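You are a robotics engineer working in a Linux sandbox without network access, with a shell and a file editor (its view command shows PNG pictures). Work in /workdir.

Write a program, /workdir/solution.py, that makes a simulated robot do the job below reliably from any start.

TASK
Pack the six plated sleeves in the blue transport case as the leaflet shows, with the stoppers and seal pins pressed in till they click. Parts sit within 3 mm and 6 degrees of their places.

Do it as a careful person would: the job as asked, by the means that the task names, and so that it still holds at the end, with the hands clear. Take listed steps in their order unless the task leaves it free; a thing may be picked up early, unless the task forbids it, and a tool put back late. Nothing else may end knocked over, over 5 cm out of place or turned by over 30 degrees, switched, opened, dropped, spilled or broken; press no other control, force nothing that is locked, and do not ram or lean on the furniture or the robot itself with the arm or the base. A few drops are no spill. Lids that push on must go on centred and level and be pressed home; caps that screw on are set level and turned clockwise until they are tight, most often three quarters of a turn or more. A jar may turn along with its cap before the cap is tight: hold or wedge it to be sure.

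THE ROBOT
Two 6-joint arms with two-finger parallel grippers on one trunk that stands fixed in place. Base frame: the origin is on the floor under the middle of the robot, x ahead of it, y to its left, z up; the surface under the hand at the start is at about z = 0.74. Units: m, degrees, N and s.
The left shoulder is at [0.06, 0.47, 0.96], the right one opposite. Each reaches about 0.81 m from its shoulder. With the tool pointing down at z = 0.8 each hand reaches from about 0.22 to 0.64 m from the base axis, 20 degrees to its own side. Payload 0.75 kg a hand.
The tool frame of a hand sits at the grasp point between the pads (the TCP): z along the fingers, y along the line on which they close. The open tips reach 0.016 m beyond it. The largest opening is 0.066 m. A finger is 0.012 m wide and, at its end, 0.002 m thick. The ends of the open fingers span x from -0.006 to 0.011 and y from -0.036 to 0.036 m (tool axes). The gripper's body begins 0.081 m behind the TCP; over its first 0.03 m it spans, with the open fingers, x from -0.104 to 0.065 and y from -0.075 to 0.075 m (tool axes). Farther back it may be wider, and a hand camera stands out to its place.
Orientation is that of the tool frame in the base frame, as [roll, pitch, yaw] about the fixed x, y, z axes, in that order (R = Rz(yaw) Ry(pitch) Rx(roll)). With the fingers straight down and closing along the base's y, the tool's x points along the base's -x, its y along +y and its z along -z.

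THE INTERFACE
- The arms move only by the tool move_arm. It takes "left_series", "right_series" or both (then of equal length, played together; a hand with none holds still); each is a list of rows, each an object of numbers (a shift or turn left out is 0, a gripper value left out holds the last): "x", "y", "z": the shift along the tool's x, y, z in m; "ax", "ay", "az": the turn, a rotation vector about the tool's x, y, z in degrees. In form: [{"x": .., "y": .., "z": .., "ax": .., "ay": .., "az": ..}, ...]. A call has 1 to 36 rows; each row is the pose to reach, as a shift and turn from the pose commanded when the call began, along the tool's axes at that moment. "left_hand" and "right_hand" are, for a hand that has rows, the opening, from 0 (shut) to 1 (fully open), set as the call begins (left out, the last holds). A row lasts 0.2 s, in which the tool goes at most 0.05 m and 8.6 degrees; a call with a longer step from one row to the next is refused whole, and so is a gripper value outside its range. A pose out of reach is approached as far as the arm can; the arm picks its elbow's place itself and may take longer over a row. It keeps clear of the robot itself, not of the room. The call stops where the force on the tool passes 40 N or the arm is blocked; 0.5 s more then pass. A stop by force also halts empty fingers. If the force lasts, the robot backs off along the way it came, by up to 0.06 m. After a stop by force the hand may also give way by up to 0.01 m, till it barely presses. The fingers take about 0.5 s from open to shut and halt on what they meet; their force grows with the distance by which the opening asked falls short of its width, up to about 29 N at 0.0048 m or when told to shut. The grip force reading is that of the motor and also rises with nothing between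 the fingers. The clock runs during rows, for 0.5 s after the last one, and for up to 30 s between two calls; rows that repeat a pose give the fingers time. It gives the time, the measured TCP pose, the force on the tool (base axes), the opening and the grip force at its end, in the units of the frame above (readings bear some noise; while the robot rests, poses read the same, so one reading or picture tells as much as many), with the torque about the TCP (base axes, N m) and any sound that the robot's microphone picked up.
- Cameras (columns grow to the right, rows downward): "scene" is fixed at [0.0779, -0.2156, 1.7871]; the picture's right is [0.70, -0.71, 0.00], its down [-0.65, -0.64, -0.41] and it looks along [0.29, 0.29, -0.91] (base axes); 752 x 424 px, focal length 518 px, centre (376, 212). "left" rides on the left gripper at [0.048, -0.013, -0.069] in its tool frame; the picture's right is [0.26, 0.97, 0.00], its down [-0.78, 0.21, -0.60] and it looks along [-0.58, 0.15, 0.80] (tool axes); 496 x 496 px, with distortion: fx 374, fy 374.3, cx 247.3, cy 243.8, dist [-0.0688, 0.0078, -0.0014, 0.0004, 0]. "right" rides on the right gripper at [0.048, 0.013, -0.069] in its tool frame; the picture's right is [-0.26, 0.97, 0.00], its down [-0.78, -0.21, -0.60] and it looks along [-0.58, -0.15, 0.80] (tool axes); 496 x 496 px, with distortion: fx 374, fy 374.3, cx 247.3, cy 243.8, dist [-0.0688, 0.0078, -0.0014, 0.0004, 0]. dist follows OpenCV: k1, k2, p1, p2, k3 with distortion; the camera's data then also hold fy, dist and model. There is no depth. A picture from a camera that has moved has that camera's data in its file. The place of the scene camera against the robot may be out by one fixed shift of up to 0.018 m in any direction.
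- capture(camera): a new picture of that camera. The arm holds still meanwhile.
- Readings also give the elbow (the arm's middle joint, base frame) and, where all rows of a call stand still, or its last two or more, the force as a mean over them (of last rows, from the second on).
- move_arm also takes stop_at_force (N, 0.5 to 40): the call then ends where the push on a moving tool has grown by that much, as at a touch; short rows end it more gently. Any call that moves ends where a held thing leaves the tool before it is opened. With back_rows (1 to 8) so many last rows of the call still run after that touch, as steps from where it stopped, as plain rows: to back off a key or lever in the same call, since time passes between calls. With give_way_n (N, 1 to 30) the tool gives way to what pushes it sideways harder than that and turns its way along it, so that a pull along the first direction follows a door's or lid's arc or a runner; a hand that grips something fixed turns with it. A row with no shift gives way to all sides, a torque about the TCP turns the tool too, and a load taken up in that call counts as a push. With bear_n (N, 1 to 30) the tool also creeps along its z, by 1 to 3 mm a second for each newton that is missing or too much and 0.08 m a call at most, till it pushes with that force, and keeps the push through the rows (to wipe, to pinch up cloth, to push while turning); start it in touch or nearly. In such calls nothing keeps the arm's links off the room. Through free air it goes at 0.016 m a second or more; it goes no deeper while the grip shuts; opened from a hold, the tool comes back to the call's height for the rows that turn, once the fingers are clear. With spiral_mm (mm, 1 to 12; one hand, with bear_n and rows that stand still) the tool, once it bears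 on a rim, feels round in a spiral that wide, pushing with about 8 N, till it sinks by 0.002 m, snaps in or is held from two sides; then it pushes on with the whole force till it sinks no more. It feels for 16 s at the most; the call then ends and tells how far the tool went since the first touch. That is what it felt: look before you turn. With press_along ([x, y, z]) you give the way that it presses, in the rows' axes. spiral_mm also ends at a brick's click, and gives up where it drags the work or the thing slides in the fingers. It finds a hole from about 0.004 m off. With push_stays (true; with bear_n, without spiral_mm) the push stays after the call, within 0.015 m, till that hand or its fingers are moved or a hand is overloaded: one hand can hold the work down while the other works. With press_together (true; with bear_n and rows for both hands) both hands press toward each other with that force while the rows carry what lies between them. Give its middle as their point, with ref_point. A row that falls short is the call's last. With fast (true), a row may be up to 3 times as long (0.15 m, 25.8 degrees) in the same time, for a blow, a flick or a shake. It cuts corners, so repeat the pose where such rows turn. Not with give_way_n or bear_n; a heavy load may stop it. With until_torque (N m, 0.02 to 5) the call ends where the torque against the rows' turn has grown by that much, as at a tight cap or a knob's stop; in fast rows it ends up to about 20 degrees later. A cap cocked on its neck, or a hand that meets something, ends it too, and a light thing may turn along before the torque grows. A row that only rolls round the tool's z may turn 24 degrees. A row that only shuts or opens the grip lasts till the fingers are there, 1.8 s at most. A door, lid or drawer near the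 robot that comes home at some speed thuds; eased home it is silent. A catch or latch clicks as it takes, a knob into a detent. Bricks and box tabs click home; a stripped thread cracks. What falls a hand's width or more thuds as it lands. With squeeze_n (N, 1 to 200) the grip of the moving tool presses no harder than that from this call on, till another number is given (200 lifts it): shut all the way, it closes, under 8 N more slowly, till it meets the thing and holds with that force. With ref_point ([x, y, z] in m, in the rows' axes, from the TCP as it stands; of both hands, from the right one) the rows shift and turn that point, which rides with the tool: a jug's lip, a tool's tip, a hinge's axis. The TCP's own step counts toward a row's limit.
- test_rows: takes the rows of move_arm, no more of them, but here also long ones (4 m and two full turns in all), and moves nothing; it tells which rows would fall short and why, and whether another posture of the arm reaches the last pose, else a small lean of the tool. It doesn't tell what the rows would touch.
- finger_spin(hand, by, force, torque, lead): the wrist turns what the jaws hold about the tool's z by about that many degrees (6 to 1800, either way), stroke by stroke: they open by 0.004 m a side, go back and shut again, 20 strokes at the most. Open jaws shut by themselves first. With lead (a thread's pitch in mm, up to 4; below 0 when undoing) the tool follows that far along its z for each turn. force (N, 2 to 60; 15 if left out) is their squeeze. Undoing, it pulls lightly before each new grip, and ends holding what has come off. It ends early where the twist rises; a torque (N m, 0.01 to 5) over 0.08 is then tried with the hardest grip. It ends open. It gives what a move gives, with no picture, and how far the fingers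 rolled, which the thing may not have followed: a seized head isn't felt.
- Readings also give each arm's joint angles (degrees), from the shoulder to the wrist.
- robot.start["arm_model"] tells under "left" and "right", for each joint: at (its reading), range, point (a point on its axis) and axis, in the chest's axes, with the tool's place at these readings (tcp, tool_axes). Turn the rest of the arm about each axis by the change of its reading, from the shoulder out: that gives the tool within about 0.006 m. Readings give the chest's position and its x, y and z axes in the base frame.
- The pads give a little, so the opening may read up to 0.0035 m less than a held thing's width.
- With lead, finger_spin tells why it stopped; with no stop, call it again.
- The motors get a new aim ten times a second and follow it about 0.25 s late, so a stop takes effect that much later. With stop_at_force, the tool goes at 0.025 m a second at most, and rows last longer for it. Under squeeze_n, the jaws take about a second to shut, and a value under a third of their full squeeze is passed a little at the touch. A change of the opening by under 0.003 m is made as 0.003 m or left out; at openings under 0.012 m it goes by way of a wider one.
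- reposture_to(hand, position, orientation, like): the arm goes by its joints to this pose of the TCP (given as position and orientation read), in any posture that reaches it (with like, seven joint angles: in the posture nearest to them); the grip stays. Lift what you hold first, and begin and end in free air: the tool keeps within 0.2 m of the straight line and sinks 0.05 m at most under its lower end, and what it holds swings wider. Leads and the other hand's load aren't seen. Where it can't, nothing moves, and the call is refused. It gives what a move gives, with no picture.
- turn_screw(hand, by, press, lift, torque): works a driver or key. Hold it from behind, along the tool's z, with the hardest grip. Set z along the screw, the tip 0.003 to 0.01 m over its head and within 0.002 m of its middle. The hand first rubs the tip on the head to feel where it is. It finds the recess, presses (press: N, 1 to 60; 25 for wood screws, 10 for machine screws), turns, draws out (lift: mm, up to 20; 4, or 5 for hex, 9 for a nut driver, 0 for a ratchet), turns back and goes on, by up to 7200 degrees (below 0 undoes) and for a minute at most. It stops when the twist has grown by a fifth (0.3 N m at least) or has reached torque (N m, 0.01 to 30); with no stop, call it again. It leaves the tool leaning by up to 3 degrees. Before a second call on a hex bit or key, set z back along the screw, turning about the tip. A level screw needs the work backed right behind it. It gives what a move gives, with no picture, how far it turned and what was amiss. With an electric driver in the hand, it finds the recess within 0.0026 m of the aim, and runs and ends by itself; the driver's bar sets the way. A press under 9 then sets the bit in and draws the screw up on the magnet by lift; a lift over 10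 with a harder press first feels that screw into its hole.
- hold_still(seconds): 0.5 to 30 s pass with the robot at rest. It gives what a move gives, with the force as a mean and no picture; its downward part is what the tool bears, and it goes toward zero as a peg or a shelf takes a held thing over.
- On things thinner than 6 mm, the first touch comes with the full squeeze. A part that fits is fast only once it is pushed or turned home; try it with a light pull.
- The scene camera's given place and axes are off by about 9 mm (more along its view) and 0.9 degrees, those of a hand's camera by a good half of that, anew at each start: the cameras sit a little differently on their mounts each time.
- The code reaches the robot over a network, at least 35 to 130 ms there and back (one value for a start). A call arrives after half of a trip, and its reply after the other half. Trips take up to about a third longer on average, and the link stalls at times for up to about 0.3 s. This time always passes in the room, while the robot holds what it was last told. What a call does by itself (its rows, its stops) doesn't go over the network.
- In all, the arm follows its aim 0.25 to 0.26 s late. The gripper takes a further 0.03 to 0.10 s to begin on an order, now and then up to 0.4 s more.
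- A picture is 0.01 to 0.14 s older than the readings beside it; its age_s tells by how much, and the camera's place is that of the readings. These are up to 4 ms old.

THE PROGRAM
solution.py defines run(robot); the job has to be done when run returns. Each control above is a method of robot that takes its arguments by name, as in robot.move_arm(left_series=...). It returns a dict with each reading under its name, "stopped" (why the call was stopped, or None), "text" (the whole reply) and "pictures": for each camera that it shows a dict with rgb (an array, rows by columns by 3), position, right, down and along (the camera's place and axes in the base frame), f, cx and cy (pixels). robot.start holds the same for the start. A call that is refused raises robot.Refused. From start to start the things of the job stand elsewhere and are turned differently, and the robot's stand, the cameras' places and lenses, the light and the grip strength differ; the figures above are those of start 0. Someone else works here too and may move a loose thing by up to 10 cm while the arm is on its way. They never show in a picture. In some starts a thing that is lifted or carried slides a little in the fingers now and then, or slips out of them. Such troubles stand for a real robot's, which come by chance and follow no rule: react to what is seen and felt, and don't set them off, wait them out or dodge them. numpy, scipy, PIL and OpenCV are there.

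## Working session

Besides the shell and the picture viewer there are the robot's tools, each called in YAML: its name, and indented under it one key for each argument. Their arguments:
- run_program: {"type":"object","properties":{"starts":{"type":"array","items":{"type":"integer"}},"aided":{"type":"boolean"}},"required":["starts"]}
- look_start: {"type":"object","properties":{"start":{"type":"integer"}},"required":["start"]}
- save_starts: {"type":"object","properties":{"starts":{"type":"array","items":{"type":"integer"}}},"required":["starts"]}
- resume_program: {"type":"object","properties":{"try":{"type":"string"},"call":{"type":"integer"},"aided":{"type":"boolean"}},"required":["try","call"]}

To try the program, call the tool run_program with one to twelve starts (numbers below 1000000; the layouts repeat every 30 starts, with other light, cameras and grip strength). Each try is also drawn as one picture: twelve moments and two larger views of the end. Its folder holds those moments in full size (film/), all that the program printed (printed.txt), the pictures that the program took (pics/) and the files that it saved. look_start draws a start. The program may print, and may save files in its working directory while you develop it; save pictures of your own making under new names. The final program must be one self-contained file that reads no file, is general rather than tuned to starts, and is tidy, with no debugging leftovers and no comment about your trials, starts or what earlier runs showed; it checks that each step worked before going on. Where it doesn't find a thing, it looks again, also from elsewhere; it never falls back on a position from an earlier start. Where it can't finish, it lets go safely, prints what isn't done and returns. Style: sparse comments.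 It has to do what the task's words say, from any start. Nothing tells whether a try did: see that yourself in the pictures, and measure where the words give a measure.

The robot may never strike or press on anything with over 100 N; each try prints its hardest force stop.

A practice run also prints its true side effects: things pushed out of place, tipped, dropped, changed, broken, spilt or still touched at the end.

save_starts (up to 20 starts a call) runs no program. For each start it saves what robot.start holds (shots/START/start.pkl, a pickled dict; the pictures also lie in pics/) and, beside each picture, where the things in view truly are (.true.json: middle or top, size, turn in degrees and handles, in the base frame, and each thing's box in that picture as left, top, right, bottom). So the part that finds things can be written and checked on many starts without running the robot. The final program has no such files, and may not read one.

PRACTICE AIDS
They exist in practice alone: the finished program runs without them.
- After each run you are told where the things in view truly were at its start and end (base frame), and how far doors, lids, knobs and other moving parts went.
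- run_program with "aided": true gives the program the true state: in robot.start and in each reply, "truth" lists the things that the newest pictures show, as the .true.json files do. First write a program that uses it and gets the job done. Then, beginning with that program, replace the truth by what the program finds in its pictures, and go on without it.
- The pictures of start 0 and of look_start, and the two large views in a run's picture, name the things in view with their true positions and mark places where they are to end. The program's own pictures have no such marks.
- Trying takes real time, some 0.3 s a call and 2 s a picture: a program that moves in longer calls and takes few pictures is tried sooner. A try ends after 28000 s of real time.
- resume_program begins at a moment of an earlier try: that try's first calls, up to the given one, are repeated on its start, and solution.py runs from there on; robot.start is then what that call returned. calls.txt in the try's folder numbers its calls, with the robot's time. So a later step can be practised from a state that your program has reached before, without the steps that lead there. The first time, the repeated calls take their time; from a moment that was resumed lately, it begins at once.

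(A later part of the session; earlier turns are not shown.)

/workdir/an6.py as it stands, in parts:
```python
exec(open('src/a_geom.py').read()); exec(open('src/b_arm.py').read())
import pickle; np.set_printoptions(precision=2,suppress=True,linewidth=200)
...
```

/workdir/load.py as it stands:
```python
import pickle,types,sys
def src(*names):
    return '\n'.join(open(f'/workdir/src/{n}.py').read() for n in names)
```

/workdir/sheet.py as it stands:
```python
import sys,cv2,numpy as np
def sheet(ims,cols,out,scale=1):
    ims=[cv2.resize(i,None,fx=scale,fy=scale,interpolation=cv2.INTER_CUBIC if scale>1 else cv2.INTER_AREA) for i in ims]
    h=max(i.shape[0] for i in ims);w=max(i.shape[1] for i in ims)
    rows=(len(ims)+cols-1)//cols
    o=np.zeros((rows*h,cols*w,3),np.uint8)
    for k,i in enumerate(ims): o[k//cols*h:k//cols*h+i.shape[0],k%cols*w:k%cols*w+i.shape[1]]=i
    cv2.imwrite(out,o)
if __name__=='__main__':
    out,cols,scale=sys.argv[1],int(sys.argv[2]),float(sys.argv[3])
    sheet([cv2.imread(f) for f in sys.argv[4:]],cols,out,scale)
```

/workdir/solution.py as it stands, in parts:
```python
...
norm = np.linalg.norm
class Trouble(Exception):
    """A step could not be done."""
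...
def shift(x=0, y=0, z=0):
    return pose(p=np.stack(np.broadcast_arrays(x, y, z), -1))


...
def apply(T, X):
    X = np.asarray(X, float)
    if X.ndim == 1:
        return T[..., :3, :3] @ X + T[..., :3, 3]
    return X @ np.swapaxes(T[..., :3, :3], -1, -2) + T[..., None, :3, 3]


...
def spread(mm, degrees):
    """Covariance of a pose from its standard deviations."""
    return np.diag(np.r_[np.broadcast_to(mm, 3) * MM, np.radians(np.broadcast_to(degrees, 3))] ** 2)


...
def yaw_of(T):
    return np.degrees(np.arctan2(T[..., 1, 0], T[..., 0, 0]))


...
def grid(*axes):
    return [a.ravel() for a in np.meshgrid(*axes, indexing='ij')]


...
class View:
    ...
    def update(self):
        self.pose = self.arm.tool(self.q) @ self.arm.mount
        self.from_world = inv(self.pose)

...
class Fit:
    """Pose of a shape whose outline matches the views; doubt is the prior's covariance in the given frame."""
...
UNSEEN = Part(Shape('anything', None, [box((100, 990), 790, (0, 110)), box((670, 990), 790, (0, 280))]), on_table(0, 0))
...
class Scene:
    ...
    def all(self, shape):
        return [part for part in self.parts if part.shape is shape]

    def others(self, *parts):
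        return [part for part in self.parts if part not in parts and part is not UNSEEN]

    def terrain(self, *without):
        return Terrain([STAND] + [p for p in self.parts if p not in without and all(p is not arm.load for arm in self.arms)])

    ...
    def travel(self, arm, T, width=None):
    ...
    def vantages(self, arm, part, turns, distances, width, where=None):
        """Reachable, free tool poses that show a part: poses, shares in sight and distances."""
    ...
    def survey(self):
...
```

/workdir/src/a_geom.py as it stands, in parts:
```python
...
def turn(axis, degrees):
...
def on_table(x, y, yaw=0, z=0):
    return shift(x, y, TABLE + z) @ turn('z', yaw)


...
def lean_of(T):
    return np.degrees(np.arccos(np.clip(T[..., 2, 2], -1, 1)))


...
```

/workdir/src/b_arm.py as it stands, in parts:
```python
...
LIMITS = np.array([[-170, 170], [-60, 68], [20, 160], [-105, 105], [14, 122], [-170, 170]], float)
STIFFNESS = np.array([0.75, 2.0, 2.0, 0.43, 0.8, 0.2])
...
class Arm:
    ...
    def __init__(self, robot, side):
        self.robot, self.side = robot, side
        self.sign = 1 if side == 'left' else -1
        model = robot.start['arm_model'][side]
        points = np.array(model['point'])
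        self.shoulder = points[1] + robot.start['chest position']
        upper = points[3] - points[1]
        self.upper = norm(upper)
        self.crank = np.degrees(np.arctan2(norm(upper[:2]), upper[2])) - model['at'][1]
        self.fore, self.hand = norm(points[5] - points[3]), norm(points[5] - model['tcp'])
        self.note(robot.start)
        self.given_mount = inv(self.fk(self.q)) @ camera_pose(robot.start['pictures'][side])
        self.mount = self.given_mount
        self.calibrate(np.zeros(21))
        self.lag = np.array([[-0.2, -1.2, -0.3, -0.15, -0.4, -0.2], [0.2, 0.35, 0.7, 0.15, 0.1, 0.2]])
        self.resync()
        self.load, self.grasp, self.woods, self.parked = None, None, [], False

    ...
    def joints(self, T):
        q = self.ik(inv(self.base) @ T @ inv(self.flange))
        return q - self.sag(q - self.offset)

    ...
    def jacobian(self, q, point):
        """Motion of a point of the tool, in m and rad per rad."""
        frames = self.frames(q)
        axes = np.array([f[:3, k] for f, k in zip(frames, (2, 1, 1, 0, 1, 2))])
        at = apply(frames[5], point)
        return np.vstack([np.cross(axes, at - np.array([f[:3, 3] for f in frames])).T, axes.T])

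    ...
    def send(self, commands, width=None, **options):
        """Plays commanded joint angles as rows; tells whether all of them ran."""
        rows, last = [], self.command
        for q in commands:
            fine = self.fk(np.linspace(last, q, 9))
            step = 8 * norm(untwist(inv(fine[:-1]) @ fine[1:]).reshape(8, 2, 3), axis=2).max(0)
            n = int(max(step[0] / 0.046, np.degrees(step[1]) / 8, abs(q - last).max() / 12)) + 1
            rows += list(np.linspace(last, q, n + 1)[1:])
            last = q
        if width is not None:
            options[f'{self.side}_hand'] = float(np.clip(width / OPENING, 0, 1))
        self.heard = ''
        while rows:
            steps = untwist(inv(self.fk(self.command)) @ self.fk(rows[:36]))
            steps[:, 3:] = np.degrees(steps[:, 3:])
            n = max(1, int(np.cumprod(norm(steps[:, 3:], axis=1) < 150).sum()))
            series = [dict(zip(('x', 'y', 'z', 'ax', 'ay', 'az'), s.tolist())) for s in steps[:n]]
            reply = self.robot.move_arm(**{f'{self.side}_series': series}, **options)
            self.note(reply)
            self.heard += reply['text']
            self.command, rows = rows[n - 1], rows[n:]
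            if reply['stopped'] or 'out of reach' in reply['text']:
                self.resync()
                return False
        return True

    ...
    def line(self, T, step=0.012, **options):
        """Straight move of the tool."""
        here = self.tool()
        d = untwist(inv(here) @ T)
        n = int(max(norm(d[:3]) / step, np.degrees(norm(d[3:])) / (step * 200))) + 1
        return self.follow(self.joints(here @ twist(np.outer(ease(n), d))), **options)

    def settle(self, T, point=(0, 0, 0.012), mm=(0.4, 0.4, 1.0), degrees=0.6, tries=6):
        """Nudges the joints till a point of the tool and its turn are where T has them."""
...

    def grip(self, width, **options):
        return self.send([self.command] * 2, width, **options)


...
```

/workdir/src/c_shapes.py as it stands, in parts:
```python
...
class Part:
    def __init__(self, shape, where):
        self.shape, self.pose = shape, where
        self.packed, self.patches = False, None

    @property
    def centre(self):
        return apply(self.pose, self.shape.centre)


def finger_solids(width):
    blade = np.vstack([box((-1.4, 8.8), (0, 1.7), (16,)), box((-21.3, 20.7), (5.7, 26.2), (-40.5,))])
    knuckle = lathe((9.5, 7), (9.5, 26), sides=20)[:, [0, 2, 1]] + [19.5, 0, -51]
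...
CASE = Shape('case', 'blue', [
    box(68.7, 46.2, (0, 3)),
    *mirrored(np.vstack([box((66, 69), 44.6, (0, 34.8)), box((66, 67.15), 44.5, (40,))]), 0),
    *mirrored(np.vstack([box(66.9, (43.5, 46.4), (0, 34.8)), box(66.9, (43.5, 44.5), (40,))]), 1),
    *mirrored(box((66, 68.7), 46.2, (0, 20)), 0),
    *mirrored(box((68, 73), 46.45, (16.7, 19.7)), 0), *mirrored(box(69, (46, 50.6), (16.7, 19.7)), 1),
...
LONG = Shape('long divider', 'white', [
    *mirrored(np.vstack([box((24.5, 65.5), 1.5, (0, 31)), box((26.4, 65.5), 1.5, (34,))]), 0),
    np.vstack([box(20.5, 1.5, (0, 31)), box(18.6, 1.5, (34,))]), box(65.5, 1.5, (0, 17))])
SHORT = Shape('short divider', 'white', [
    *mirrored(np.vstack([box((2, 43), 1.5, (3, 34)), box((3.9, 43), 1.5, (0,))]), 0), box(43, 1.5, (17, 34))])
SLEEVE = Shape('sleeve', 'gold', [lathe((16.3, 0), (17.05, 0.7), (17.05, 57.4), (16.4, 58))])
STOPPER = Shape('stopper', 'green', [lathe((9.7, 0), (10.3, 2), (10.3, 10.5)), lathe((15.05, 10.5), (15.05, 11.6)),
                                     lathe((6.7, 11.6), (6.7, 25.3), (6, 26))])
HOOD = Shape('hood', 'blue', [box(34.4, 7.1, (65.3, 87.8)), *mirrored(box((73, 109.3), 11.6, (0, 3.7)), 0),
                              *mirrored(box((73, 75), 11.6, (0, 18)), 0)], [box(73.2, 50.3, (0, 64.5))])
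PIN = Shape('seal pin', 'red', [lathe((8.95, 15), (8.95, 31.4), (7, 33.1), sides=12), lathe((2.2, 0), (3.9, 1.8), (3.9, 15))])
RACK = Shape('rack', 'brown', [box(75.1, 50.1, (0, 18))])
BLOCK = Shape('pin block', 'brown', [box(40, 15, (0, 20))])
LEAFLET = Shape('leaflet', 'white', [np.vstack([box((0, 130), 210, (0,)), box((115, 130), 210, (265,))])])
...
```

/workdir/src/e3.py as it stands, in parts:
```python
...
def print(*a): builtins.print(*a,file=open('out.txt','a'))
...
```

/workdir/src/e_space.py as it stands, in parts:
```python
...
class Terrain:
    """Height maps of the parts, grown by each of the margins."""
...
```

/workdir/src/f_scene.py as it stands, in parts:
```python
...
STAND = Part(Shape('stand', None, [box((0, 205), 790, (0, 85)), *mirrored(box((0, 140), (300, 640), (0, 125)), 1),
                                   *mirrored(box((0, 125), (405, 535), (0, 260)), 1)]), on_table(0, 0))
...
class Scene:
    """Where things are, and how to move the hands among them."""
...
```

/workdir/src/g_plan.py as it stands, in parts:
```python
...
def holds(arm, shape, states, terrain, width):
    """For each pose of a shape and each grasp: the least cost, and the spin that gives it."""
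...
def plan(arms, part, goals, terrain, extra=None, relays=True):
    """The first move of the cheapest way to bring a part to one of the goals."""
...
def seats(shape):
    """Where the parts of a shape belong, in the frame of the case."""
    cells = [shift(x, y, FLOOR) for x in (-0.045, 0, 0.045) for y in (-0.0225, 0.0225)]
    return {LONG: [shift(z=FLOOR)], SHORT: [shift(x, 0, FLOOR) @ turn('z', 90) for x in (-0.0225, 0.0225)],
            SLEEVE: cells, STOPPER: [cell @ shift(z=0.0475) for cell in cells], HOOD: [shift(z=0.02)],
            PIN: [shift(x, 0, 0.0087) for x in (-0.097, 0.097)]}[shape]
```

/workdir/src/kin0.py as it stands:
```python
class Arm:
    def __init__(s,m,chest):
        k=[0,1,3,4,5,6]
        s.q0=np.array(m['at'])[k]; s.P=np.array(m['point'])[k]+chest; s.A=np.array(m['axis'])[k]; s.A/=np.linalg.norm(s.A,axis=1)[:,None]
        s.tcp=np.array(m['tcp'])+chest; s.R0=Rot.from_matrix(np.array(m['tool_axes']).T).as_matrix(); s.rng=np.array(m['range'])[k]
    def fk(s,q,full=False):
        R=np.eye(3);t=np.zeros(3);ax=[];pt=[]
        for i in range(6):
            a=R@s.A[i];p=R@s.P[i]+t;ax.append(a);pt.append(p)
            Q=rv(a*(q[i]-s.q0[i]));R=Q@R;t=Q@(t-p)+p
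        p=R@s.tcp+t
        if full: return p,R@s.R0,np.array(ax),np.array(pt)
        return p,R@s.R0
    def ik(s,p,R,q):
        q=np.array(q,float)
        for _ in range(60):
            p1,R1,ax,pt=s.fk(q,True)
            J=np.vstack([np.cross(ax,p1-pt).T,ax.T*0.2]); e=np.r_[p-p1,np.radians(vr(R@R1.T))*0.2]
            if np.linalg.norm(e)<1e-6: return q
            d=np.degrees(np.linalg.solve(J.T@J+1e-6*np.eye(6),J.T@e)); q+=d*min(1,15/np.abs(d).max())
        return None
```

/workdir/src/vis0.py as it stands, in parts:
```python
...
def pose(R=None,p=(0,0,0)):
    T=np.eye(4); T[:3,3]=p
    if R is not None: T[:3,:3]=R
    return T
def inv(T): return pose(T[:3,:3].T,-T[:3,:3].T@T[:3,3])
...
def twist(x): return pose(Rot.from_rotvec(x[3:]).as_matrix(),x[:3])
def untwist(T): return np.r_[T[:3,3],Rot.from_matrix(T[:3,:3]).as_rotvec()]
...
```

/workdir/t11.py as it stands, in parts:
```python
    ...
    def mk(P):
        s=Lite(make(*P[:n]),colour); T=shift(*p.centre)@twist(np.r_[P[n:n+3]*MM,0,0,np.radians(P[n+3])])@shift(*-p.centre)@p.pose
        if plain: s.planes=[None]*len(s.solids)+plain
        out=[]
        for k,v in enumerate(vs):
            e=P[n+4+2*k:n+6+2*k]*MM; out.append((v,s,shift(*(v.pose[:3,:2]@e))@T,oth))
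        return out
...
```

View /workdir/runs/013_start13/film.png

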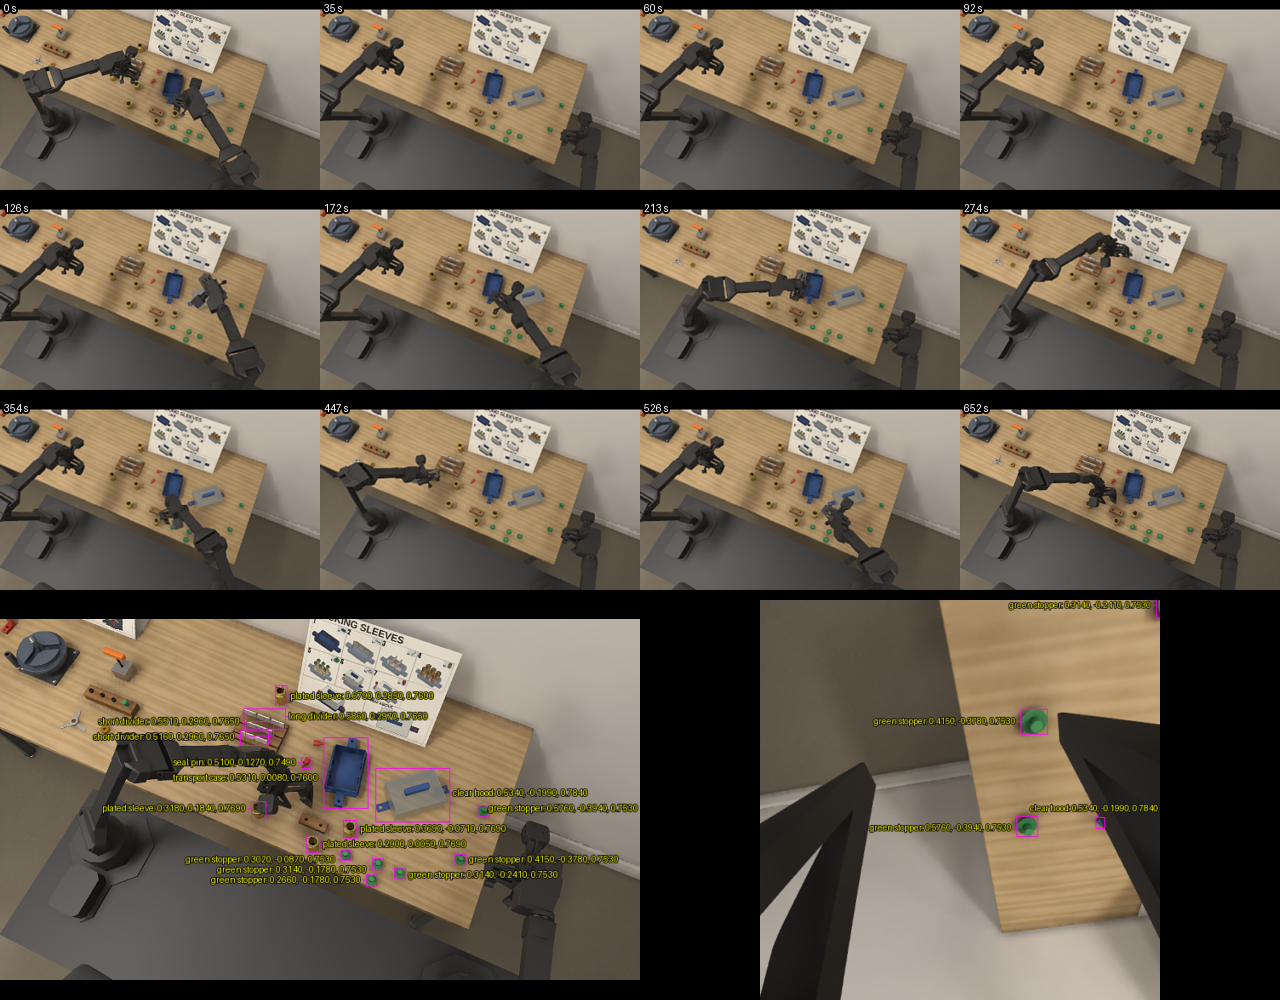

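```bash
cd /workdir && head -8 runs/013_start13/calls.txt | cut -c1-250; tail -2 runs/013_start13/calls.txt | cut -c1-200; python3 -c "
import pickle
L=pickle.load(open('runs/013_start13/log.pkl','rb')); print(len(L)); print(L[5][2]['text']); print(L[5][2].keys()); print([ (i,l[0]) for i,l in enumerate(L[:12])])
"; df -h /workdir | tail -1; du -sh runs
```

```text
1 4.8 s move_arm
2 10.0 s move_arm
3 13.6 s move_arm
4 13.6 s capture
5 16.8 s move_arm
6 16.9 s capture
7 19.7 s move_arm
8 19.8 s capture
218 652.0 s move_arm
219 652.1 s capture
220
time_s: 16.8
left_position: [0.338, 0.4459, 0.9494]
left_orientation: [-179.8, -9.9, 175.1]
left_ft_force: [5.9, -1.2, 0.4]
left_moment: [0.04, 0.06, -0.01]
left_grip_width: 0.03
left_grasp_force: 0.2
left_joint angles: [4.8, -4.2, 0.0, 117.3, 0.2, 76.9, -0.3]
left_elbow: [0.097, 0.467, 1.264]
right_position: [0.3071, -0.4467, 0.9954]
right_orientation: [179.5, -0.7, -175.3]
right_ft_force: [-0.8, 0.5, 1.2]
right_moment: [-0.01, 0.17, -0.02]
right_grip_width: 0.0659
right_grasp_force: 0.1
right_joint angles: [5.0, -19.1, 0.0, 122.1, 0.5, 77.6, 0.2]
right_elbow: [0.0191, -0.474, 1.2631]
left joints allow a turn about the tool's z of: [170.0, -170.0]
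chest position: [0.0001, 0.0, 0.9598]
chest axes: [[1.0, 0.0, 0.0], [0.0, 1.0, 0.0], [0.0, 0.0, 1.0]]
dict_keys(['stopped', 'text', 'time_s', 'left_position', 'left_orientation', 'left_ft_force', 'left_moment', 'left_grip_width', 'left_grasp_force', 'left_joint angles', 'left_elbow', 'right_position', 'right_orientation', 'right_ft_force', 'right_moment', 'right_grip_width', 'right_grasp_force', 'right_joint angles', 'right_elbow', "left joints allow a turn about the tool's z of", 'chest position', 'chest axes', 'pictures'])
[(0, 'start'), (1, 'move_arm'), (2, 'move_arm'), (3, 'move_arm'), (4, 'capture'), (5, 'move_arm'), (6, 'capture'), (7, 'move_arm'), (8, 'capture'), (9, 'move_arm'), (10, 'capture'), (11, 'move_arm')]
/dev/vda        252G  2.1G   80G   3% /
614M	runs
```

```bash
cd /workdir && cat > t12.py <<'EOF'
from devtools import *
import time
exec(src('a_geom','b_arm','c_shapes','d_vision','e_space','f_scene','g_plan'))
D='runs/013_start13/'; L=pickle.load(open(D+'log.pkl','rb')); ST=pickle.load(open(D+'state.pkl','rb'))
R=types.SimpleNamespace(start=L[0][2]); S=Scene(R)
SH={s.name:s for s in(CASE,LONG,SHORT,SLEEVE,STOPPER,HOOD,PIN,RACK,BLOCK,LEAFLET)}
a=S.arms[0]; print(a.upper,a.fore,a.hand,a.crank,a.shoulder)
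def seatcost(where,show=False):
    case=Part(CASE,where); P=[case]; tot=[]
    for shape in(LONG,SHORT,SLEEVE,STOPPER,HOOD,PIN):
        ter=Terrain([STAND]+P); goals=[where@s for s in seats(shape)]; g=GRIPS[shape]
        c=np.array([(holds(a,shape,goals,ter,g.width+.009)[0]+g.cost) for a in S.arms])
        tot.append(c.min(2))
        if show: print('  ',shape.name,c.min(2).round(1).tolist(),[[int(round(lean_of(g.poses[k]@turn('x',180)).item())) for k in r] for r in c.argmin(2)])
        P+=[Part(shape,T) for T in goals]
    return tot
if __name__=='__main__':
  for x,y,yaw in((.44,0,90),(.48,0,90),(.52,0,90),(.56,0,90),(.44,0,0),(.5,0,0),(.46,.1,90),(.46,.1,45),(.46,.1,135)):
    t=time.time(); print(x,y,yaw); seatcost(on_table(x,y,yaw),True)
  print(time.time()-t)
EOF
python3 t12.py
```

```text
0.305877753359083 0.3000590275262519 0.19973134456063726 11.217926337134113 [0.06 0.47 0.96]
0.44 0 90
   long divider [[0.3], [0.3]] [[15], [15]]
   short divider [[1.1, 0.5], [0.5, 1.1]] [[25, 10], [10, 25]]
   sleeve [[0.6, 0.4, 0.3, 0.2, 0.2, 0.2], [0.2, 0.2, 0.3, 0.2, 0.6, 0.4]] [[25, 20, 15, 10, 10, 0], [10, 0, 15, 10, 25, 20]]
   stopper [[1.5, 0.8, 0.7, 0.6, 0.6, 0.5], [0.6, 0.5, 0.7, 0.6, 1.5, 0.8]] [[20, 20, 15, 10, 10, 0], [10, 0, 15, 10, 20, 20]]
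   hood [[0.3], [0.3]] [[15], [15]]
   seal pin [[inf, 1.3], [1.3, inf]] [[140, 25], [25, 140]]
0.48 0 90
   long divider [[0.8], [0.8]] [[25], [25]]
   short divider [[2.3, 1.0], [1.0, 2.3]] [[30, 10], [10, 30]]
   sleeve [[1.0, 0.6, 0.6, 0.3, 0.3, 0.2], [0.3, 0.2, 0.6, 0.3, 1.0, 0.6]] [[35, 25, 25, 15, 15, 10], [15, 10, 25, 15, 35, 25]]
   stopper [[2.3, 1.3, 1.0, 0.6, 0.6, 0.6], [0.6, 0.6, 1.0, 0.6, 2.3, 1.3]] [[35, 20, 20, 15, 15, 5], [15, 5, 20, 15, 35, 20]]
   hood [[0.8], [0.8]] [[25], [25]]
   seal pin [[inf, 1.1], [1.1, inf]] [[140, 25], [25, 140]]
0.52 0 90
   long divider [[1.8], [1.8]] [[35], [35]]
   short divider [[4.7, 1.6], [1.6, 4.7]] [[40, 25], [25, 40]]
   sleeve [[1.6, 0.9, 0.9, 0.5, 0.5, 0.3], [0.5, 0.3, 0.9, 0.5, 1.6, 0.9]] [[40, 35, 30, 25, 25, 15], [25, 15, 30, 25, 40, 35]]
   stopper [[2.8, 2.2, 2.2, 0.9, 0.9, 0.6], [0.9, 0.6, 2.2, 0.9, 2.8, 2.2]] [[40, 30, 30, 20, 20, 15], [20, 15, 30, 20, 40, 30]]
   hood [[1.7], [1.7]] [[35], [35]]
   seal pin [[inf, 1.1], [1.1, inf]] [[140, 30], [30, 140]]
0.56 0 90
   long divider [[5.3], [4.3]] [[40], [40]]
   short divider [[inf, 2.7], [2.7, inf]] [[55, 35], [35, 55]]
   sleeve [[3.0, 1.5, 1.5, 0.8, 0.9, 0.5], [0.9, 0.5, 1.5, 0.8, 3.0, 1.5]] [[45, 40, 40, 30, 30, 20], [30, 20, 40, 30, 45, 40]]
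   stopper [[4.0, 2.7, 2.7, 2.1, 2.2, 0.8], [2.2, 0.8, 2.7, 2.1, 4.0, 2.7]] [[45, 40, 40, 30, 30, 20], [30, 20, 40, 30, 45, 40]]
   hood [[3.8], [3.8]] [[50], [50]]
   seal pin [[inf, 0.9], [1.0, inf]] [[140, 30], [30, 140]]
0.44 0 0
   long divider [[0.5], [0.5]] [[15], [15]]
   short divider [[0.4, 1.0], [0.4, 0.7]] [[5, 20], [5, 20]]
   sleeve [[0.2, 0.2, 0.4, 0.2, 0.6, 0.3], [0.2, 0.2, 0.2, 0.4, 0.3, 0.6]] [[10, 0, 20, 10, 25, 15], [0, 10, 10, 20, 15, 25]]
   stopper [[0.6, 0.5, 0.7, 0.6, 1.3, 0.7], [0.5, 0.6, 0.6, 0.7, 0.7, 1.3]] [[10, 0, 15, 10, 20, 15], [0, 10, 10, 15, 15, 20]]
   hood [[0.5], [0.5]] [[20], [20]]
   seal pin [[1.3, inf], [1.3, inf]] [[25, 140], [25, 140]]
0.5 0 0
   long divider [[1.4], [1.4]] [[30], [30]]
   short divider [[1.2, 2.5], [0.8, 2.4]] [[20, 30], [20, 35]]
   sleeve [[0.4, 0.2, 0.7, 0.4, 1.2, 0.7], [0.2, 0.4, 0.4, 0.7, 0.7, 1.2]] [[20, 10, 30, 20, 35, 30], [10, 20, 20, 30, 30, 35]]
   stopper [[0.8, 0.6, 2.1, 0.8, 2.5, 2.1], [0.6, 0.8, 0.8, 2.1, 2.1, 2.5]] [[20, 10, 30, 20, 35, 30], [10, 20, 20, 30, 30, 35]]
   hood [[1.4], [1.4]] [[30], [30]]
   seal pin [[1.1, inf], [1.1, inf]] [[30, 140], [30, 140]]
0.46 0.1 90
   long divider [[0.1], [3.0]] [[0], [35]]
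   short divider [[0.4, 0.4], [inf, inf]] [[5, 5], [55, 55]]
   sleeve [[0.2, 0.2, 0.1, 0.1, 0.2, 0.2], [0.9, 0.6, 1.7, 1.0, 5.3, 2.3]] [[10, 5, 0, 0, 0, 0], [30, 25, 40, 35, 50, 45]]
   stopper [[0.6, 0.5, 0.5, 0.5, 0.5, 0.5], [2.2, 1.1, 2.9, 2.3, 4.8, 3.4]] [[10, 5, 5, 0, 0, 0], [30, 20, 40, 35, 50, 45]]
   hood [[0.1], [2.6]] [[0], [45]]
   seal pin [[inf, 1.2], [0.9, inf]] [[140, 40], [30, 140]]
0.46 0.1 45
   long divider [[0.3], [1.3]] [[0], [35]]
   short divider [[0.3, 0.3], [inf, inf]] [[5, 5], [55, 55]]
   sleeve [[0.2, 0.2, 0.0, 0.0, 0.2, 0.2], [0.6, 0.7, 1.3, 1.4, 3.3, 3.8]] [[5, 0, 5, 0, 5, 0], [25, 25, 35, 40, 45, 50]]
   stopper [[0.5, 0.5, 0.5, 0.5, 0.5, 0.5], [1.2, 1.8, 2.5, 2.6, 4.3, 4.7]] [[5, 0, 5, 0, 5, 0], [20, 20, 35, 40, 45, 50]]
   hood [[0.3], [1.2]] [[0], [40]]
   seal pin [[1.5, 1.4], [1.0, inf]] [[40, 40], [25, 140]]
0.46 0.1 135
   long divider [[0.0], [inf]] [[0], [55]]
   short divider [[0.8, 0.7], [1.8, 2.5]] [[5, 5], [30, 30]]
   sleeve [[0.2, 0.2, 0.2, 0.2, 0.2, 0.2], [1.9, 0.8, 2.3, 0.9, 2.5, 1.0]] [[10, 10, 0, 0, 0, 0], [40, 30, 45, 30, 45, 35]]
   stopper [[0.6, 0.6, 0.5, 0.5, 0.5, 0.5], [3.1, 2.1, 3.3, 2.2, 3.6, 2.3]] [[10, 10, 0, 0, 0, 0], [40, 30, 45, 30, 45, 35]]
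   hood [[0.0], [inf]] [[0], [55]]
   seal pin [[inf, 1.2], [2.6, inf]] [[140, 10], [45, 140]]
0.48856472969055176
```

```bash
cd /workdir && mkdir -p old && mv src/e[1-9].py src/kin0.py src/vis0.py src/xlib.py old/ && mv an?.py t[1-9].py t11.py old/ 2>/dev/null
python3 - <<'EOF'
import re
p='src/b_arm.py'; s=open(p).read()
s=s.replace("""        self.heard = ''
        while rows:""","""        while rows:""")
s=s.replace("""            self.heard += reply['text']
""","""            self.clicks += 'click' in reply['text'].lower()
""")
s=s.replace("""        self.load, self.grasp, self.woods, self.parked = None, None, [], False""","""        self.load, self.grasp, self.woods, self.parked, self.clicks = None, None, [], False, 0""")
s=s.replace("""    def grip(self, width, **options):""","""    def press(self, point, most):
        \"\"\"Pushes a point of the tool straight down, harder step by step, till something clicks.\"\"\"
        start, clicks, trim = self.tool(), self.clicks, np.zeros(6)
        for force in np.arange(2, most + 1, 2.5):
            wanted = self.joints(shift(z=apply(self.tool(), point)[2] - apply(start, point)[2]) @ start)
            trim += 0.7 * (wanted - self.q)
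            load = -force * self.jacobian(self.q, point)[2] / STIFFNESS
            lead = self.lag.mean(0) + np.clip(load * 4, -1, 1) * (self.lag[1] - self.lag[0]) / 2
            done = self.send([np.clip(wanted + lead + load + trim, *LIMITS.T)] * 2)
            dbg('      press', force, (apply(self.tool(), point) - apply(start, point)) * 1e3, np.degrees(untwist(self.tool() @ inv(start))[3:]), 'trim', trim, 'F', self.force, self.width, self.clicks - clicks)
            if self.clicks > clicks or not done:
                break
        self.send(np.linspace(self.command, self.q + self.lag.mean(0), 5)[1:])
        return self.clicks > clicks

    def grip(self, width, **options):""")
open(p,'w').write(s)
p='src/c_shapes.py'; s=open(p).read()
s=s.replace("self.packed, self.patches = False, None","self.seat, self.patches = None, None")
s=s.replace("""    @property
    def centre(self):
        return apply(self.pose, self.shape.centre)""","""    @property
    def centre(self):
        return apply(self.pose, self.shape.centre)

    @property
    def packed(self):
        return self.seat is not None""")
open(p,'w').write(s)
EOF
cat > src/dev.py <<'EOF'

import builtins, pickle, time, traceback, io, base64
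def dbg(*a):
    with open('out.txt','a') as f: builtins.print(*a,file=f)
np.set_printoptions(precision=2,suppress=True,linewidth=220)
SHAPES={s.name:s for s in(CASE,LONG,SHORT,SLEEVE,STOPPER,HOOD,PIN,RACK,BLOCK,LEAFLET)}
class Recorder:
    def __init__(s,r,n=0): s.r=r; s.start=r.start; s.Refused=r.Refused; s.log=[('start',{},r.start,'')]; s.tag=''; s.n=n; s.marks={}; s.shots=[]; s.t0=time.time()
    def __getattr__(s,n):
        def f(**k):
            x=getattr(s.r,n)(**k); s.n+=1; s.log.append((n,k,x,s.n)); s.now=x.get('time_s')
            if n=='move_arm':
                odd=[l for l in x['text'].split('\n') if 'reach' in l or not l.startswith(('left','right','chest','time_s'))]
                if x['stopped'] or odd: dbg('   [call %d]'%s.n,x['stopped'],str(odd)[:300])
            return x
        return f
def freeze(o):
    def conv(x):
        if isinstance(x,Shape): return ('S',x.name)
        if isinstance(x,Recorder): return ('R',)
        if isinstance(x,(Part,Arm)):
            k=id(x)
            if k not in table: table[k]=None; table[k]=(type(x).__name__,{a:conv(None if a=='patches' else b) for a,b in vars(x).items()})
            return ('O',k)
        if isinstance(x,np.ndarray): return ('A',x.tolist())
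        if isinstance(x,(list,tuple)): return ('L',[conv(y) for y in x])
        if isinstance(x,dict): return ('D',[(conv(a),conv(b)) for a,b in x.items()])
        return ('V',x.item() if isinstance(x,np.generic) else x)
    table={}; return conv(dict(vars(o))),table
def thaw(data,robot):
    top,table=data; made={}
    def conv(x):
        t=x[0]
        if t=='S': return SHAPES[x[1]]
        if t=='R': return robot
        if t=='O':
            if x[1] not in made:
                c,d=table[x[1]]; made[x[1]]=o=object.__new__(globals()[c]); o.__dict__.update({a:conv(b) for a,b in d.items()})
            return made[x[1]]
        if t=='A': return np.array(x[1])
        if t=='L': return [conv(y) for y in x[1]]
        if t=='D': return {conv(a):conv(b) for a,b in x[1]}
        return x[1]
    o=object.__new__(Packer); o.__dict__.update(conv(top)); return o
def mark(S,text=''):
    S.robot.marks[S.robot.n]=freeze(S); dbg('== call',S.robot.n,'t',getattr(S.robot,'now',0) if 'now' in vars(S.robot) else 0,'real %.0f'%(time.time()-S.robot.t0),text)
_see=Scene.see
def see(S,arm,*a,**k):
    v=_see(S,arm,*a,**k); v.n=S.robot.n
    S.robot.shots.append((S.robot.n,arm.side,freeze(S)) if UNSEEN not in S.parts else (S.robot.n,arm.side,None)); return v
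Scene.see=see
def truth(S,*names):
    T=S.robot.capture(camera='scene').get('truth') or []
    T=T['things'] if isinstance(T,dict) else T
    c=[t for t in T if 'case' in t['name']]
    for t in T:
        if c and any(n in t['name'] for n in names):
            d=apply(turn('z',-c[0]['yaw']),np.array(t['centre'])-c[0]['centre'])*1e3
            if abs(d[:2]).max()<130: dbg('   TRUE',t['name'],d,t['yaw']-c[0]['yaw'],t['foot_top_z'])
def run(robot):
    r=Recorder(robot,RESUME[0] if RESUME else 0)
    try:
        if RESUME: S=thaw(pickle.loads(base64.b64decode(RESUME[1])),r)
        else: S=Packer(r)
        main(S)
    except Exception:
        dbg(traceback.format_exc()); builtins.print(traceback.format_exc()[-500:])
    finally:
        dbg('end real %.0f'%(time.time()-r.t0)); pickle.dump(dict(log=r.log,marks=r.marks,shots=r.shots),open('log.pkl','wb'))
def describe(S):
    for a in S.arms:
        c=a.calibration; d=untwist(inv(a.given_mount)@a.mount)
        dbg(a.side,'off',c[:6],'mount',d[:3]*1e3,np.degrees(d[3:]),'n',sum(s[0] is a for s in S.sightings))
    dbg('  '.join('%s(%.0f %.0f %.0f y%.0f)'%(p.shape.name,*p.centre*1e3,yaw_of(p.pose)) for p in S.parts))
def pr(T): x=untwist(T); return np.r_[x[:3]*1e3,np.degrees(x[3:])].round(1)
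EOF
cat > mk.sh <<'EOF'
#!/bin/bash
# mk.sh [experiment [run call]]
cd /workdir/src; cat [a-z]_*.py ${1:+dev.py $1.py} > ../solution.py
if [ -n "$1" ]; then python3 - "$2" "$3" >> ../solution.py <<'PY'
import sys,glob,pickle,base64
if sys.argv[1]:
    m=pickle.load(open(glob.glob('/workdir/runs/%03d_*'%int(sys.argv[1]))[0]+'/log.pkl','rb'))['marks']; n=int(sys.argv[2])
    print('RESUME=(%d,%r)'%(n,base64.b64encode(pickle.dumps(m[n],2)).decode()))
else: print('RESUME=None')
PY
fi
python3 -m py_compile ../solution.py
EOF
cat > src/h_work.py <<'EOF'


# ---------------------------------------------------------------- handling parts

IN_HAND = spread((1.5, 0.4, 1.5), (1.5, 4, 1.5))
DEPTH = {LONG: 0.037, SHORT: 0.037, SLEEVE: 0.037, STOPPER: 0.0105, HOOD: 0.057, PIN: 0.015}


class Packer(Scene):
    def shift_part(self, part, where):
        """Takes over place and heading from a measured pose; what is packed moves with the case."""
        moved = where @ inv(part.pose)
        x, y, _ = apply(moved, part.centre)
        part.pose = shift(x, y) @ turn('z', yaw_of(moved)) @ shift(*-part.centre[:2]) @ part.pose
        for other in self.parts:
            if other.packed:
                other.pose = self.case.pose @ other.seat

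    def locate(self, part, view):
        """The pose of a part as this view has it."""
        upright = part.shape in (SLEEVE, STOPPER, PIN) and lean_of(part.pose) < 20
        lean = 1.2 if part.shape in (LONG, SHORT) else 0.4
        fit = Fit(part.shape, part.pose, [view], self.others(part), shift(*part.centre),
                  spread((4, 4, 1.5), (lean, lean, 0.01 if upright else 3)), (24, 12, 6, 3, 3), spread(0, 0))
        dbg('   locate', view.n, part.shape.name, fit.hits, fit.sought, pr(twist(fit.change)), 'sd', np.sqrt(np.diag(fit.doubt))[:3] * 1e3)
        if fit.hits < 20 or fit.share < 0.5:
            return None
        self.shift_part(part, fit.pose)
        return fit.pose

    def check_grasp(self, arm, view):
        tool, part = arm.tool(view.q), arm.load
        fit = Fit(part.shape, tool @ arm.grasp, [view], self.others(part), tool @ shift(*TIP), IN_HAND, (16, 8, 4, 3), spread(0, 0))
        dbg('   in hand', view.n, part.shape.name, fit.hits, fit.sought, pr(twist(fit.change)), 'sd', np.sqrt(np.diag(fit.doubt))[:3] * 1e3, np.degrees(np.sqrt(np.diag(fit.doubt))[3:]), 'w', arm.width)
        if fit.hits > 20 and fit.share > 0.5:
            arm.grasp, part.pose = inv(tool) @ fit.pose, fit.pose

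    def look_at(self, arm, part, near, width, distances):
        """Goes to where a part shows well, with the hand turned much as at a given pose."""
        tilt, azimuth = grid((0, -12, -24, 12), (0, -20, 20))
        turns = turn('z', azimuth) @ near @ turn('y', -tilt)
        T, shares, d = self.vantages(arm, part, turns, distances, width)
        if not len(T):
            return None
        away = np.degrees(norm(untwist(inv(T) @ near)[:, 3:], axis=1))
        self.travel(arm, T[np.argmax(shares - d - away / 150)], None if arm.load else width)
        return self.see(arm)

    def pick(self, move):
        arm, part, grips = move.arm, move.part, GRIPS[move.part.shape]
        view = self.look_at(arm, part, part.pose @ move.grasp, grips.opening, 0.13 + part.shape.radius * np.array([0.6, 1.2]))
        if view and self.locate(part, view) is None:
            raise Trouble('not there')
        T = part.pose @ move.grasp
        above = apply(part.pose, part.shape.corners)[:, 2].max() - apply(T, TIP)[2] + 0.016
        self.travel(arm, shift(z=above) @ T, grips.opening)
        where = self.locate(part, self.see(arm))
        where = part.pose if where is None else where
        T = where @ move.grasp
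        arm.line(shift(z=above - 0.008) @ T, 0.008)
        arm.settle(shift(z=above - 0.009) @ T, TIP, (1, 0.8, 1.5), 1)
        arm.line(T, 0.006)
        arm.settle(T, TIP, (0.8, 0.5, 0.8), 1, 3)
        dbg('   at grasp', pr(inv(T @ shift(*TIP)) @ arm.tool() @ shift(*TIP)), 'q', arm.q)
        arm.grip(0)
        dbg('   gripped', arm.width, arm.squeeze, pr(inv(T @ shift(*TIP)) @ arm.tool() @ shift(*TIP)))
        if not -0.004 < arm.width - grips.width < 0.004 or arm.width < 0.0008:
            raise Trouble('missed')
        slid = untwist(shift(*-TIP) @ inv(arm.tool()) @ where @ move.grasp @ shift(*TIP)) * [not grips.round, 0, 1, 0, 1, 0]
        arm.load, arm.grasp = part, shift(*TIP) @ twist(slid) @ shift(*-TIP) @ inv(move.grasp)
        arm.line(shift(z=0.03) @ arm.tool(), 0.006)
        self.check_grasp(arm, self.see(arm))

    def line_up(self, move, base, offset):
        """Holds the load at an offset from its target, by sight of the part that takes it."""
        arm = move.arm
        seat, planned = (inv(base.pose) @ move.target, move.target @ move.grasp) if base else (None, None)
        target = move.target
        self.travel(arm, target @ offset @ inv(arm.grasp))
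        for k in range(4):
            view = self.see(arm)
            self.check_grasp(arm, view)
            where = self.locate(base, view) if base else None
            target = target if where is None else where @ seat
            if GRIPS[move.part.shape].round and base:
                target = target @ turn('z', yaw_of(inv(target) @ planned @ arm.grasp))
            off = pr(inv(target @ offset) @ arm.load.pose)
            dbg('   off', off)
            if k and abs(off[:2]).max() < 1:
                break
            arm.settle(target @ offset @ inv(arm.grasp), arm.grasp[:3, 3])
        return target

    def put(self, arm, where, free=False, tries=0):
        """Moves the load straight to a pose; gives how far above it it stays."""
        T = where @ inv(arm.grasp)
        arm.line(T, 0.005, learn=free)
        if tries:
            arm.settle(T, arm.grasp[:3, 3], tries=tries)
        dbg('   put', pr(inv(where) @ arm.tool() @ arm.grasp), 'F', arm.force, 'w', arm.width)
        return (arm.tool() @ arm.grasp)[2, 3] - where[2, 3]

    def release(self, arm):
        part, grips = arm.load, GRIPS[arm.load.shape]
        arm.grip(max(grips.width + 0.009, 0.013))
        arm.load = None
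        arm.line(shift(z=0.035) @ arm.tool(), 0.006)

    def slot_in(self, move):
        arm, shape = move.arm, move.part.shape
        half = shape.corners[:, 0].max()
        side = np.sign((move.target @ inv(arm.grasp) @ arm.mount - move.target)[:3, 3] @ move.target[:3, 0]) * -1
        tilt = np.degrees(0.007 / (2 * half))

        def leaning(inward, z, share=1):
            return shift(side * (half - inward), 0, z) @ turn('y', side * tilt * share) @ shift(-side * half)

        target = self.line_up(move, self.case, leaning(0.002, 0.044))
        self.put(arm, target @ leaning(0.002, 0.039), True, 3)
        self.put(arm, target @ leaning(0.002, 0.0335), True)
        self.see(arm)
        self.put(arm, target @ leaning(-0.002, 0.033))
        self.see(arm)
        self.put(arm, target @ leaning(-0.0025, 0.032, 0))
        self.see(arm)
        for z in (0.022, 0.012, 0.004, -0.001):
            self.put(arm, target @ leaning(-0.002, z, 0))
        self.see(arm)
        self.release(arm)
        return target

    def set_in(self, move):
        arm, shape = move.arm, move.part.shape
        depth = DEPTH[shape]
        target = self.line_up(move, self.case, shift(z=depth + 0.009))
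        self.put(arm, shift(z=depth + 0.003) @ target, True, 3)
        if shape in (STOPPER, PIN):
            self.put(arm, shift(z=depth - 0.004) @ target)
            self.put(arm, shift(z=0.001) @ target)
            self.see(arm)
            dbg('   click', arm.press(arm.grasp[:3, 3], 30))
        else:
            self.put(arm, shift(z=0.022 if shape is HOOD else 0.005) @ target, True, 3)
            self.put(arm, shift(z=-0.0015) @ target)
        self.see(arm)
        self.release(arm)
        return target

    def set_down(self, move):
        target = self.line_up(move, None, shift(z=0.015))
        self.put(move.arm, shift(z=-0.0015) @ target)
        self.release(move.arm)
        move.part.pose = target

    def fill(self, shape):
        while True:
            free = [s for s in seats(shape) if all(not p.packed or norm((p.seat - s)[:2, 3]) > 0.015 for p in self.all(shape))]
            if not free:
                return
            mark(self, shape.name)
            goals = [self.case.pose @ s for s in free]
            moves = [plan(self.arms, part, goals, self.terrain(part)) for part in self.all(shape) if not part.packed]
            move = min((m for m in moves if m), key=lambda m: m.cost)
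            dbg('  ', move.arm.side, move.part.centre, 'goal', move.goal, 'cost %.1f' % move.cost, 'grasp', pr(move.grasp @ shift(*TIP))[:3], 'tilt %.0f' % (180 - lean_of(move.grasp)))
            self.pick(move)
            mark(self, 'picked')
            if move.goal is None:
                self.set_down(move)
                continue
            (self.slot_in if shape in (LONG, SHORT) else self.set_in)(move)
            move.part.seat = free[move.goal]
            self.shift_part(self.case, self.case.pose)
            view = self.see(move.arm)
            self.locate(self.case, view)
            self.locate(move.part, view)
            truth(self, shape.name)
EOF
cat > src/e10.py <<'EOF'
def main(S):
    if not RESUME: S.survey(); describe(S)
    for shape in (LONG,SHORT,SLEEVE,STOPPER,HOOD,PIN): S.fill(shape)
    mark(S,'end')
EOF
./mk.sh e10 && echo ok
```

```text
ok
```

run_program:
  starts: [0]
  aided: true

```text
start 0: the program ran to its end; ended at 635 s after 360 calls; force stops 0; side effects: none; picture: runs/014_start0/film.png
truly, at the start (base frame, m): transport case middle [0.47, 0.047, 0.76], turned -92.0 degrees; long divider middle [0.62, 0.336, 0.765], turned -99.0 degrees; short divider middle [0.551, 0.347, 0.765], turned -99.0 degrees; short divider middle [0.585, 0.341, 0.765], turned -99.0 degrees; plated sleeve middle [0.382, 0.3, 0.769], turned -156.0 degrees; plated sleeve middle [0.447, 0.339, 0.769], turned 55.0 degrees; plated sleeve middle [0.456, 0.237, 0.769], turned 55.0 degrees; plated sleeve middle [0.308, 0.28, 0.769], turned -2.0 degrees; plated sleeve middle [0.637, 0.192, 0.769], turned -14.0 degrees; plated sleeve middle [0.317, 0.364, 0.769], turned -62.0 degrees; clear hood middle [0.359, -0.275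, 0.784], turned -105.0 degrees; green stopper middle [0.36, 0.178, 0.753], turned -108.0 degrees; green stopper middle [0.261, 0.119, 0.753], turned -68.0 degrees; green stopper middle [0.281, 0.058, 0.753], turned -131.0 degrees; green stopper middle [0.297, -0.08, 0.753], turned 102.0 degrees; green stopper middle [0.483, -0.173, 0.753], turned -141.0 degrees
truly, at the end (base frame, m): transport case middle [0.478, 0.045, 0.76], turned -92.0 degrees; long divider middle [0.478, 0.045, 0.761], turned -92.0 degrees; short divider middle [0.477, 0.022, 0.761], turned -1.0 degrees; short divider middle [0.479, 0.068, 0.761], turned -2.0 degrees; plated sleeve middle [0.457, 0.046, 0.773], turned 179.0 degrees; plated sleeve middle [0.502, 0.09, 0.773], turned 27.0 degrees; plated sleeve middle [0.456, 0.09, 0.773], turned 40.0 degrees; plated sleeve middle [0.308, 0.28, 0.769], turned -2.0 degrees; plated sleeve middle [0.556, 0.229, 0.769], turned -14.0 degrees; plated sleeve middle [0.317, 0.364, 0.769], turned -62.0 degrees; clear hood middle [0.359, -0.275, 0.784], turned -105.0 degrees; green stopper middle [0.36, 0.178, 0.753], turned -108.0 degrees; green stopper middle [0.261, 0.119, 0.753], turned -68.0 degrees; green stopper middle [0.281, 0.058, 0.753], turned -131.0 degrees; green stopper middle [0.297, -0.08, 0.753], turned 102.0 degrees; green stopper middle [0.483, -0.173, 0.753], turned -141.0 degrees
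Traceback (most recent call last):
  File "solution.py", line 1335, in run
    main(S)
    ~~~~^^^
  File "solution.py", line 1348, in main
    for shape in (LONG,SHORT,SLEEVE,STOPPER,HOOD,PIN): S.fill(shape)
                                                       ~~~~~~^^^^^^^
  File "solution.py", line 1259, in fill
    self.pick(move)
    ~~~~~~~~~^^^^^^
  File "solution.py", line 1147, in pick
    raise Trouble('not there')
<run_path>.Trouble: not there
```

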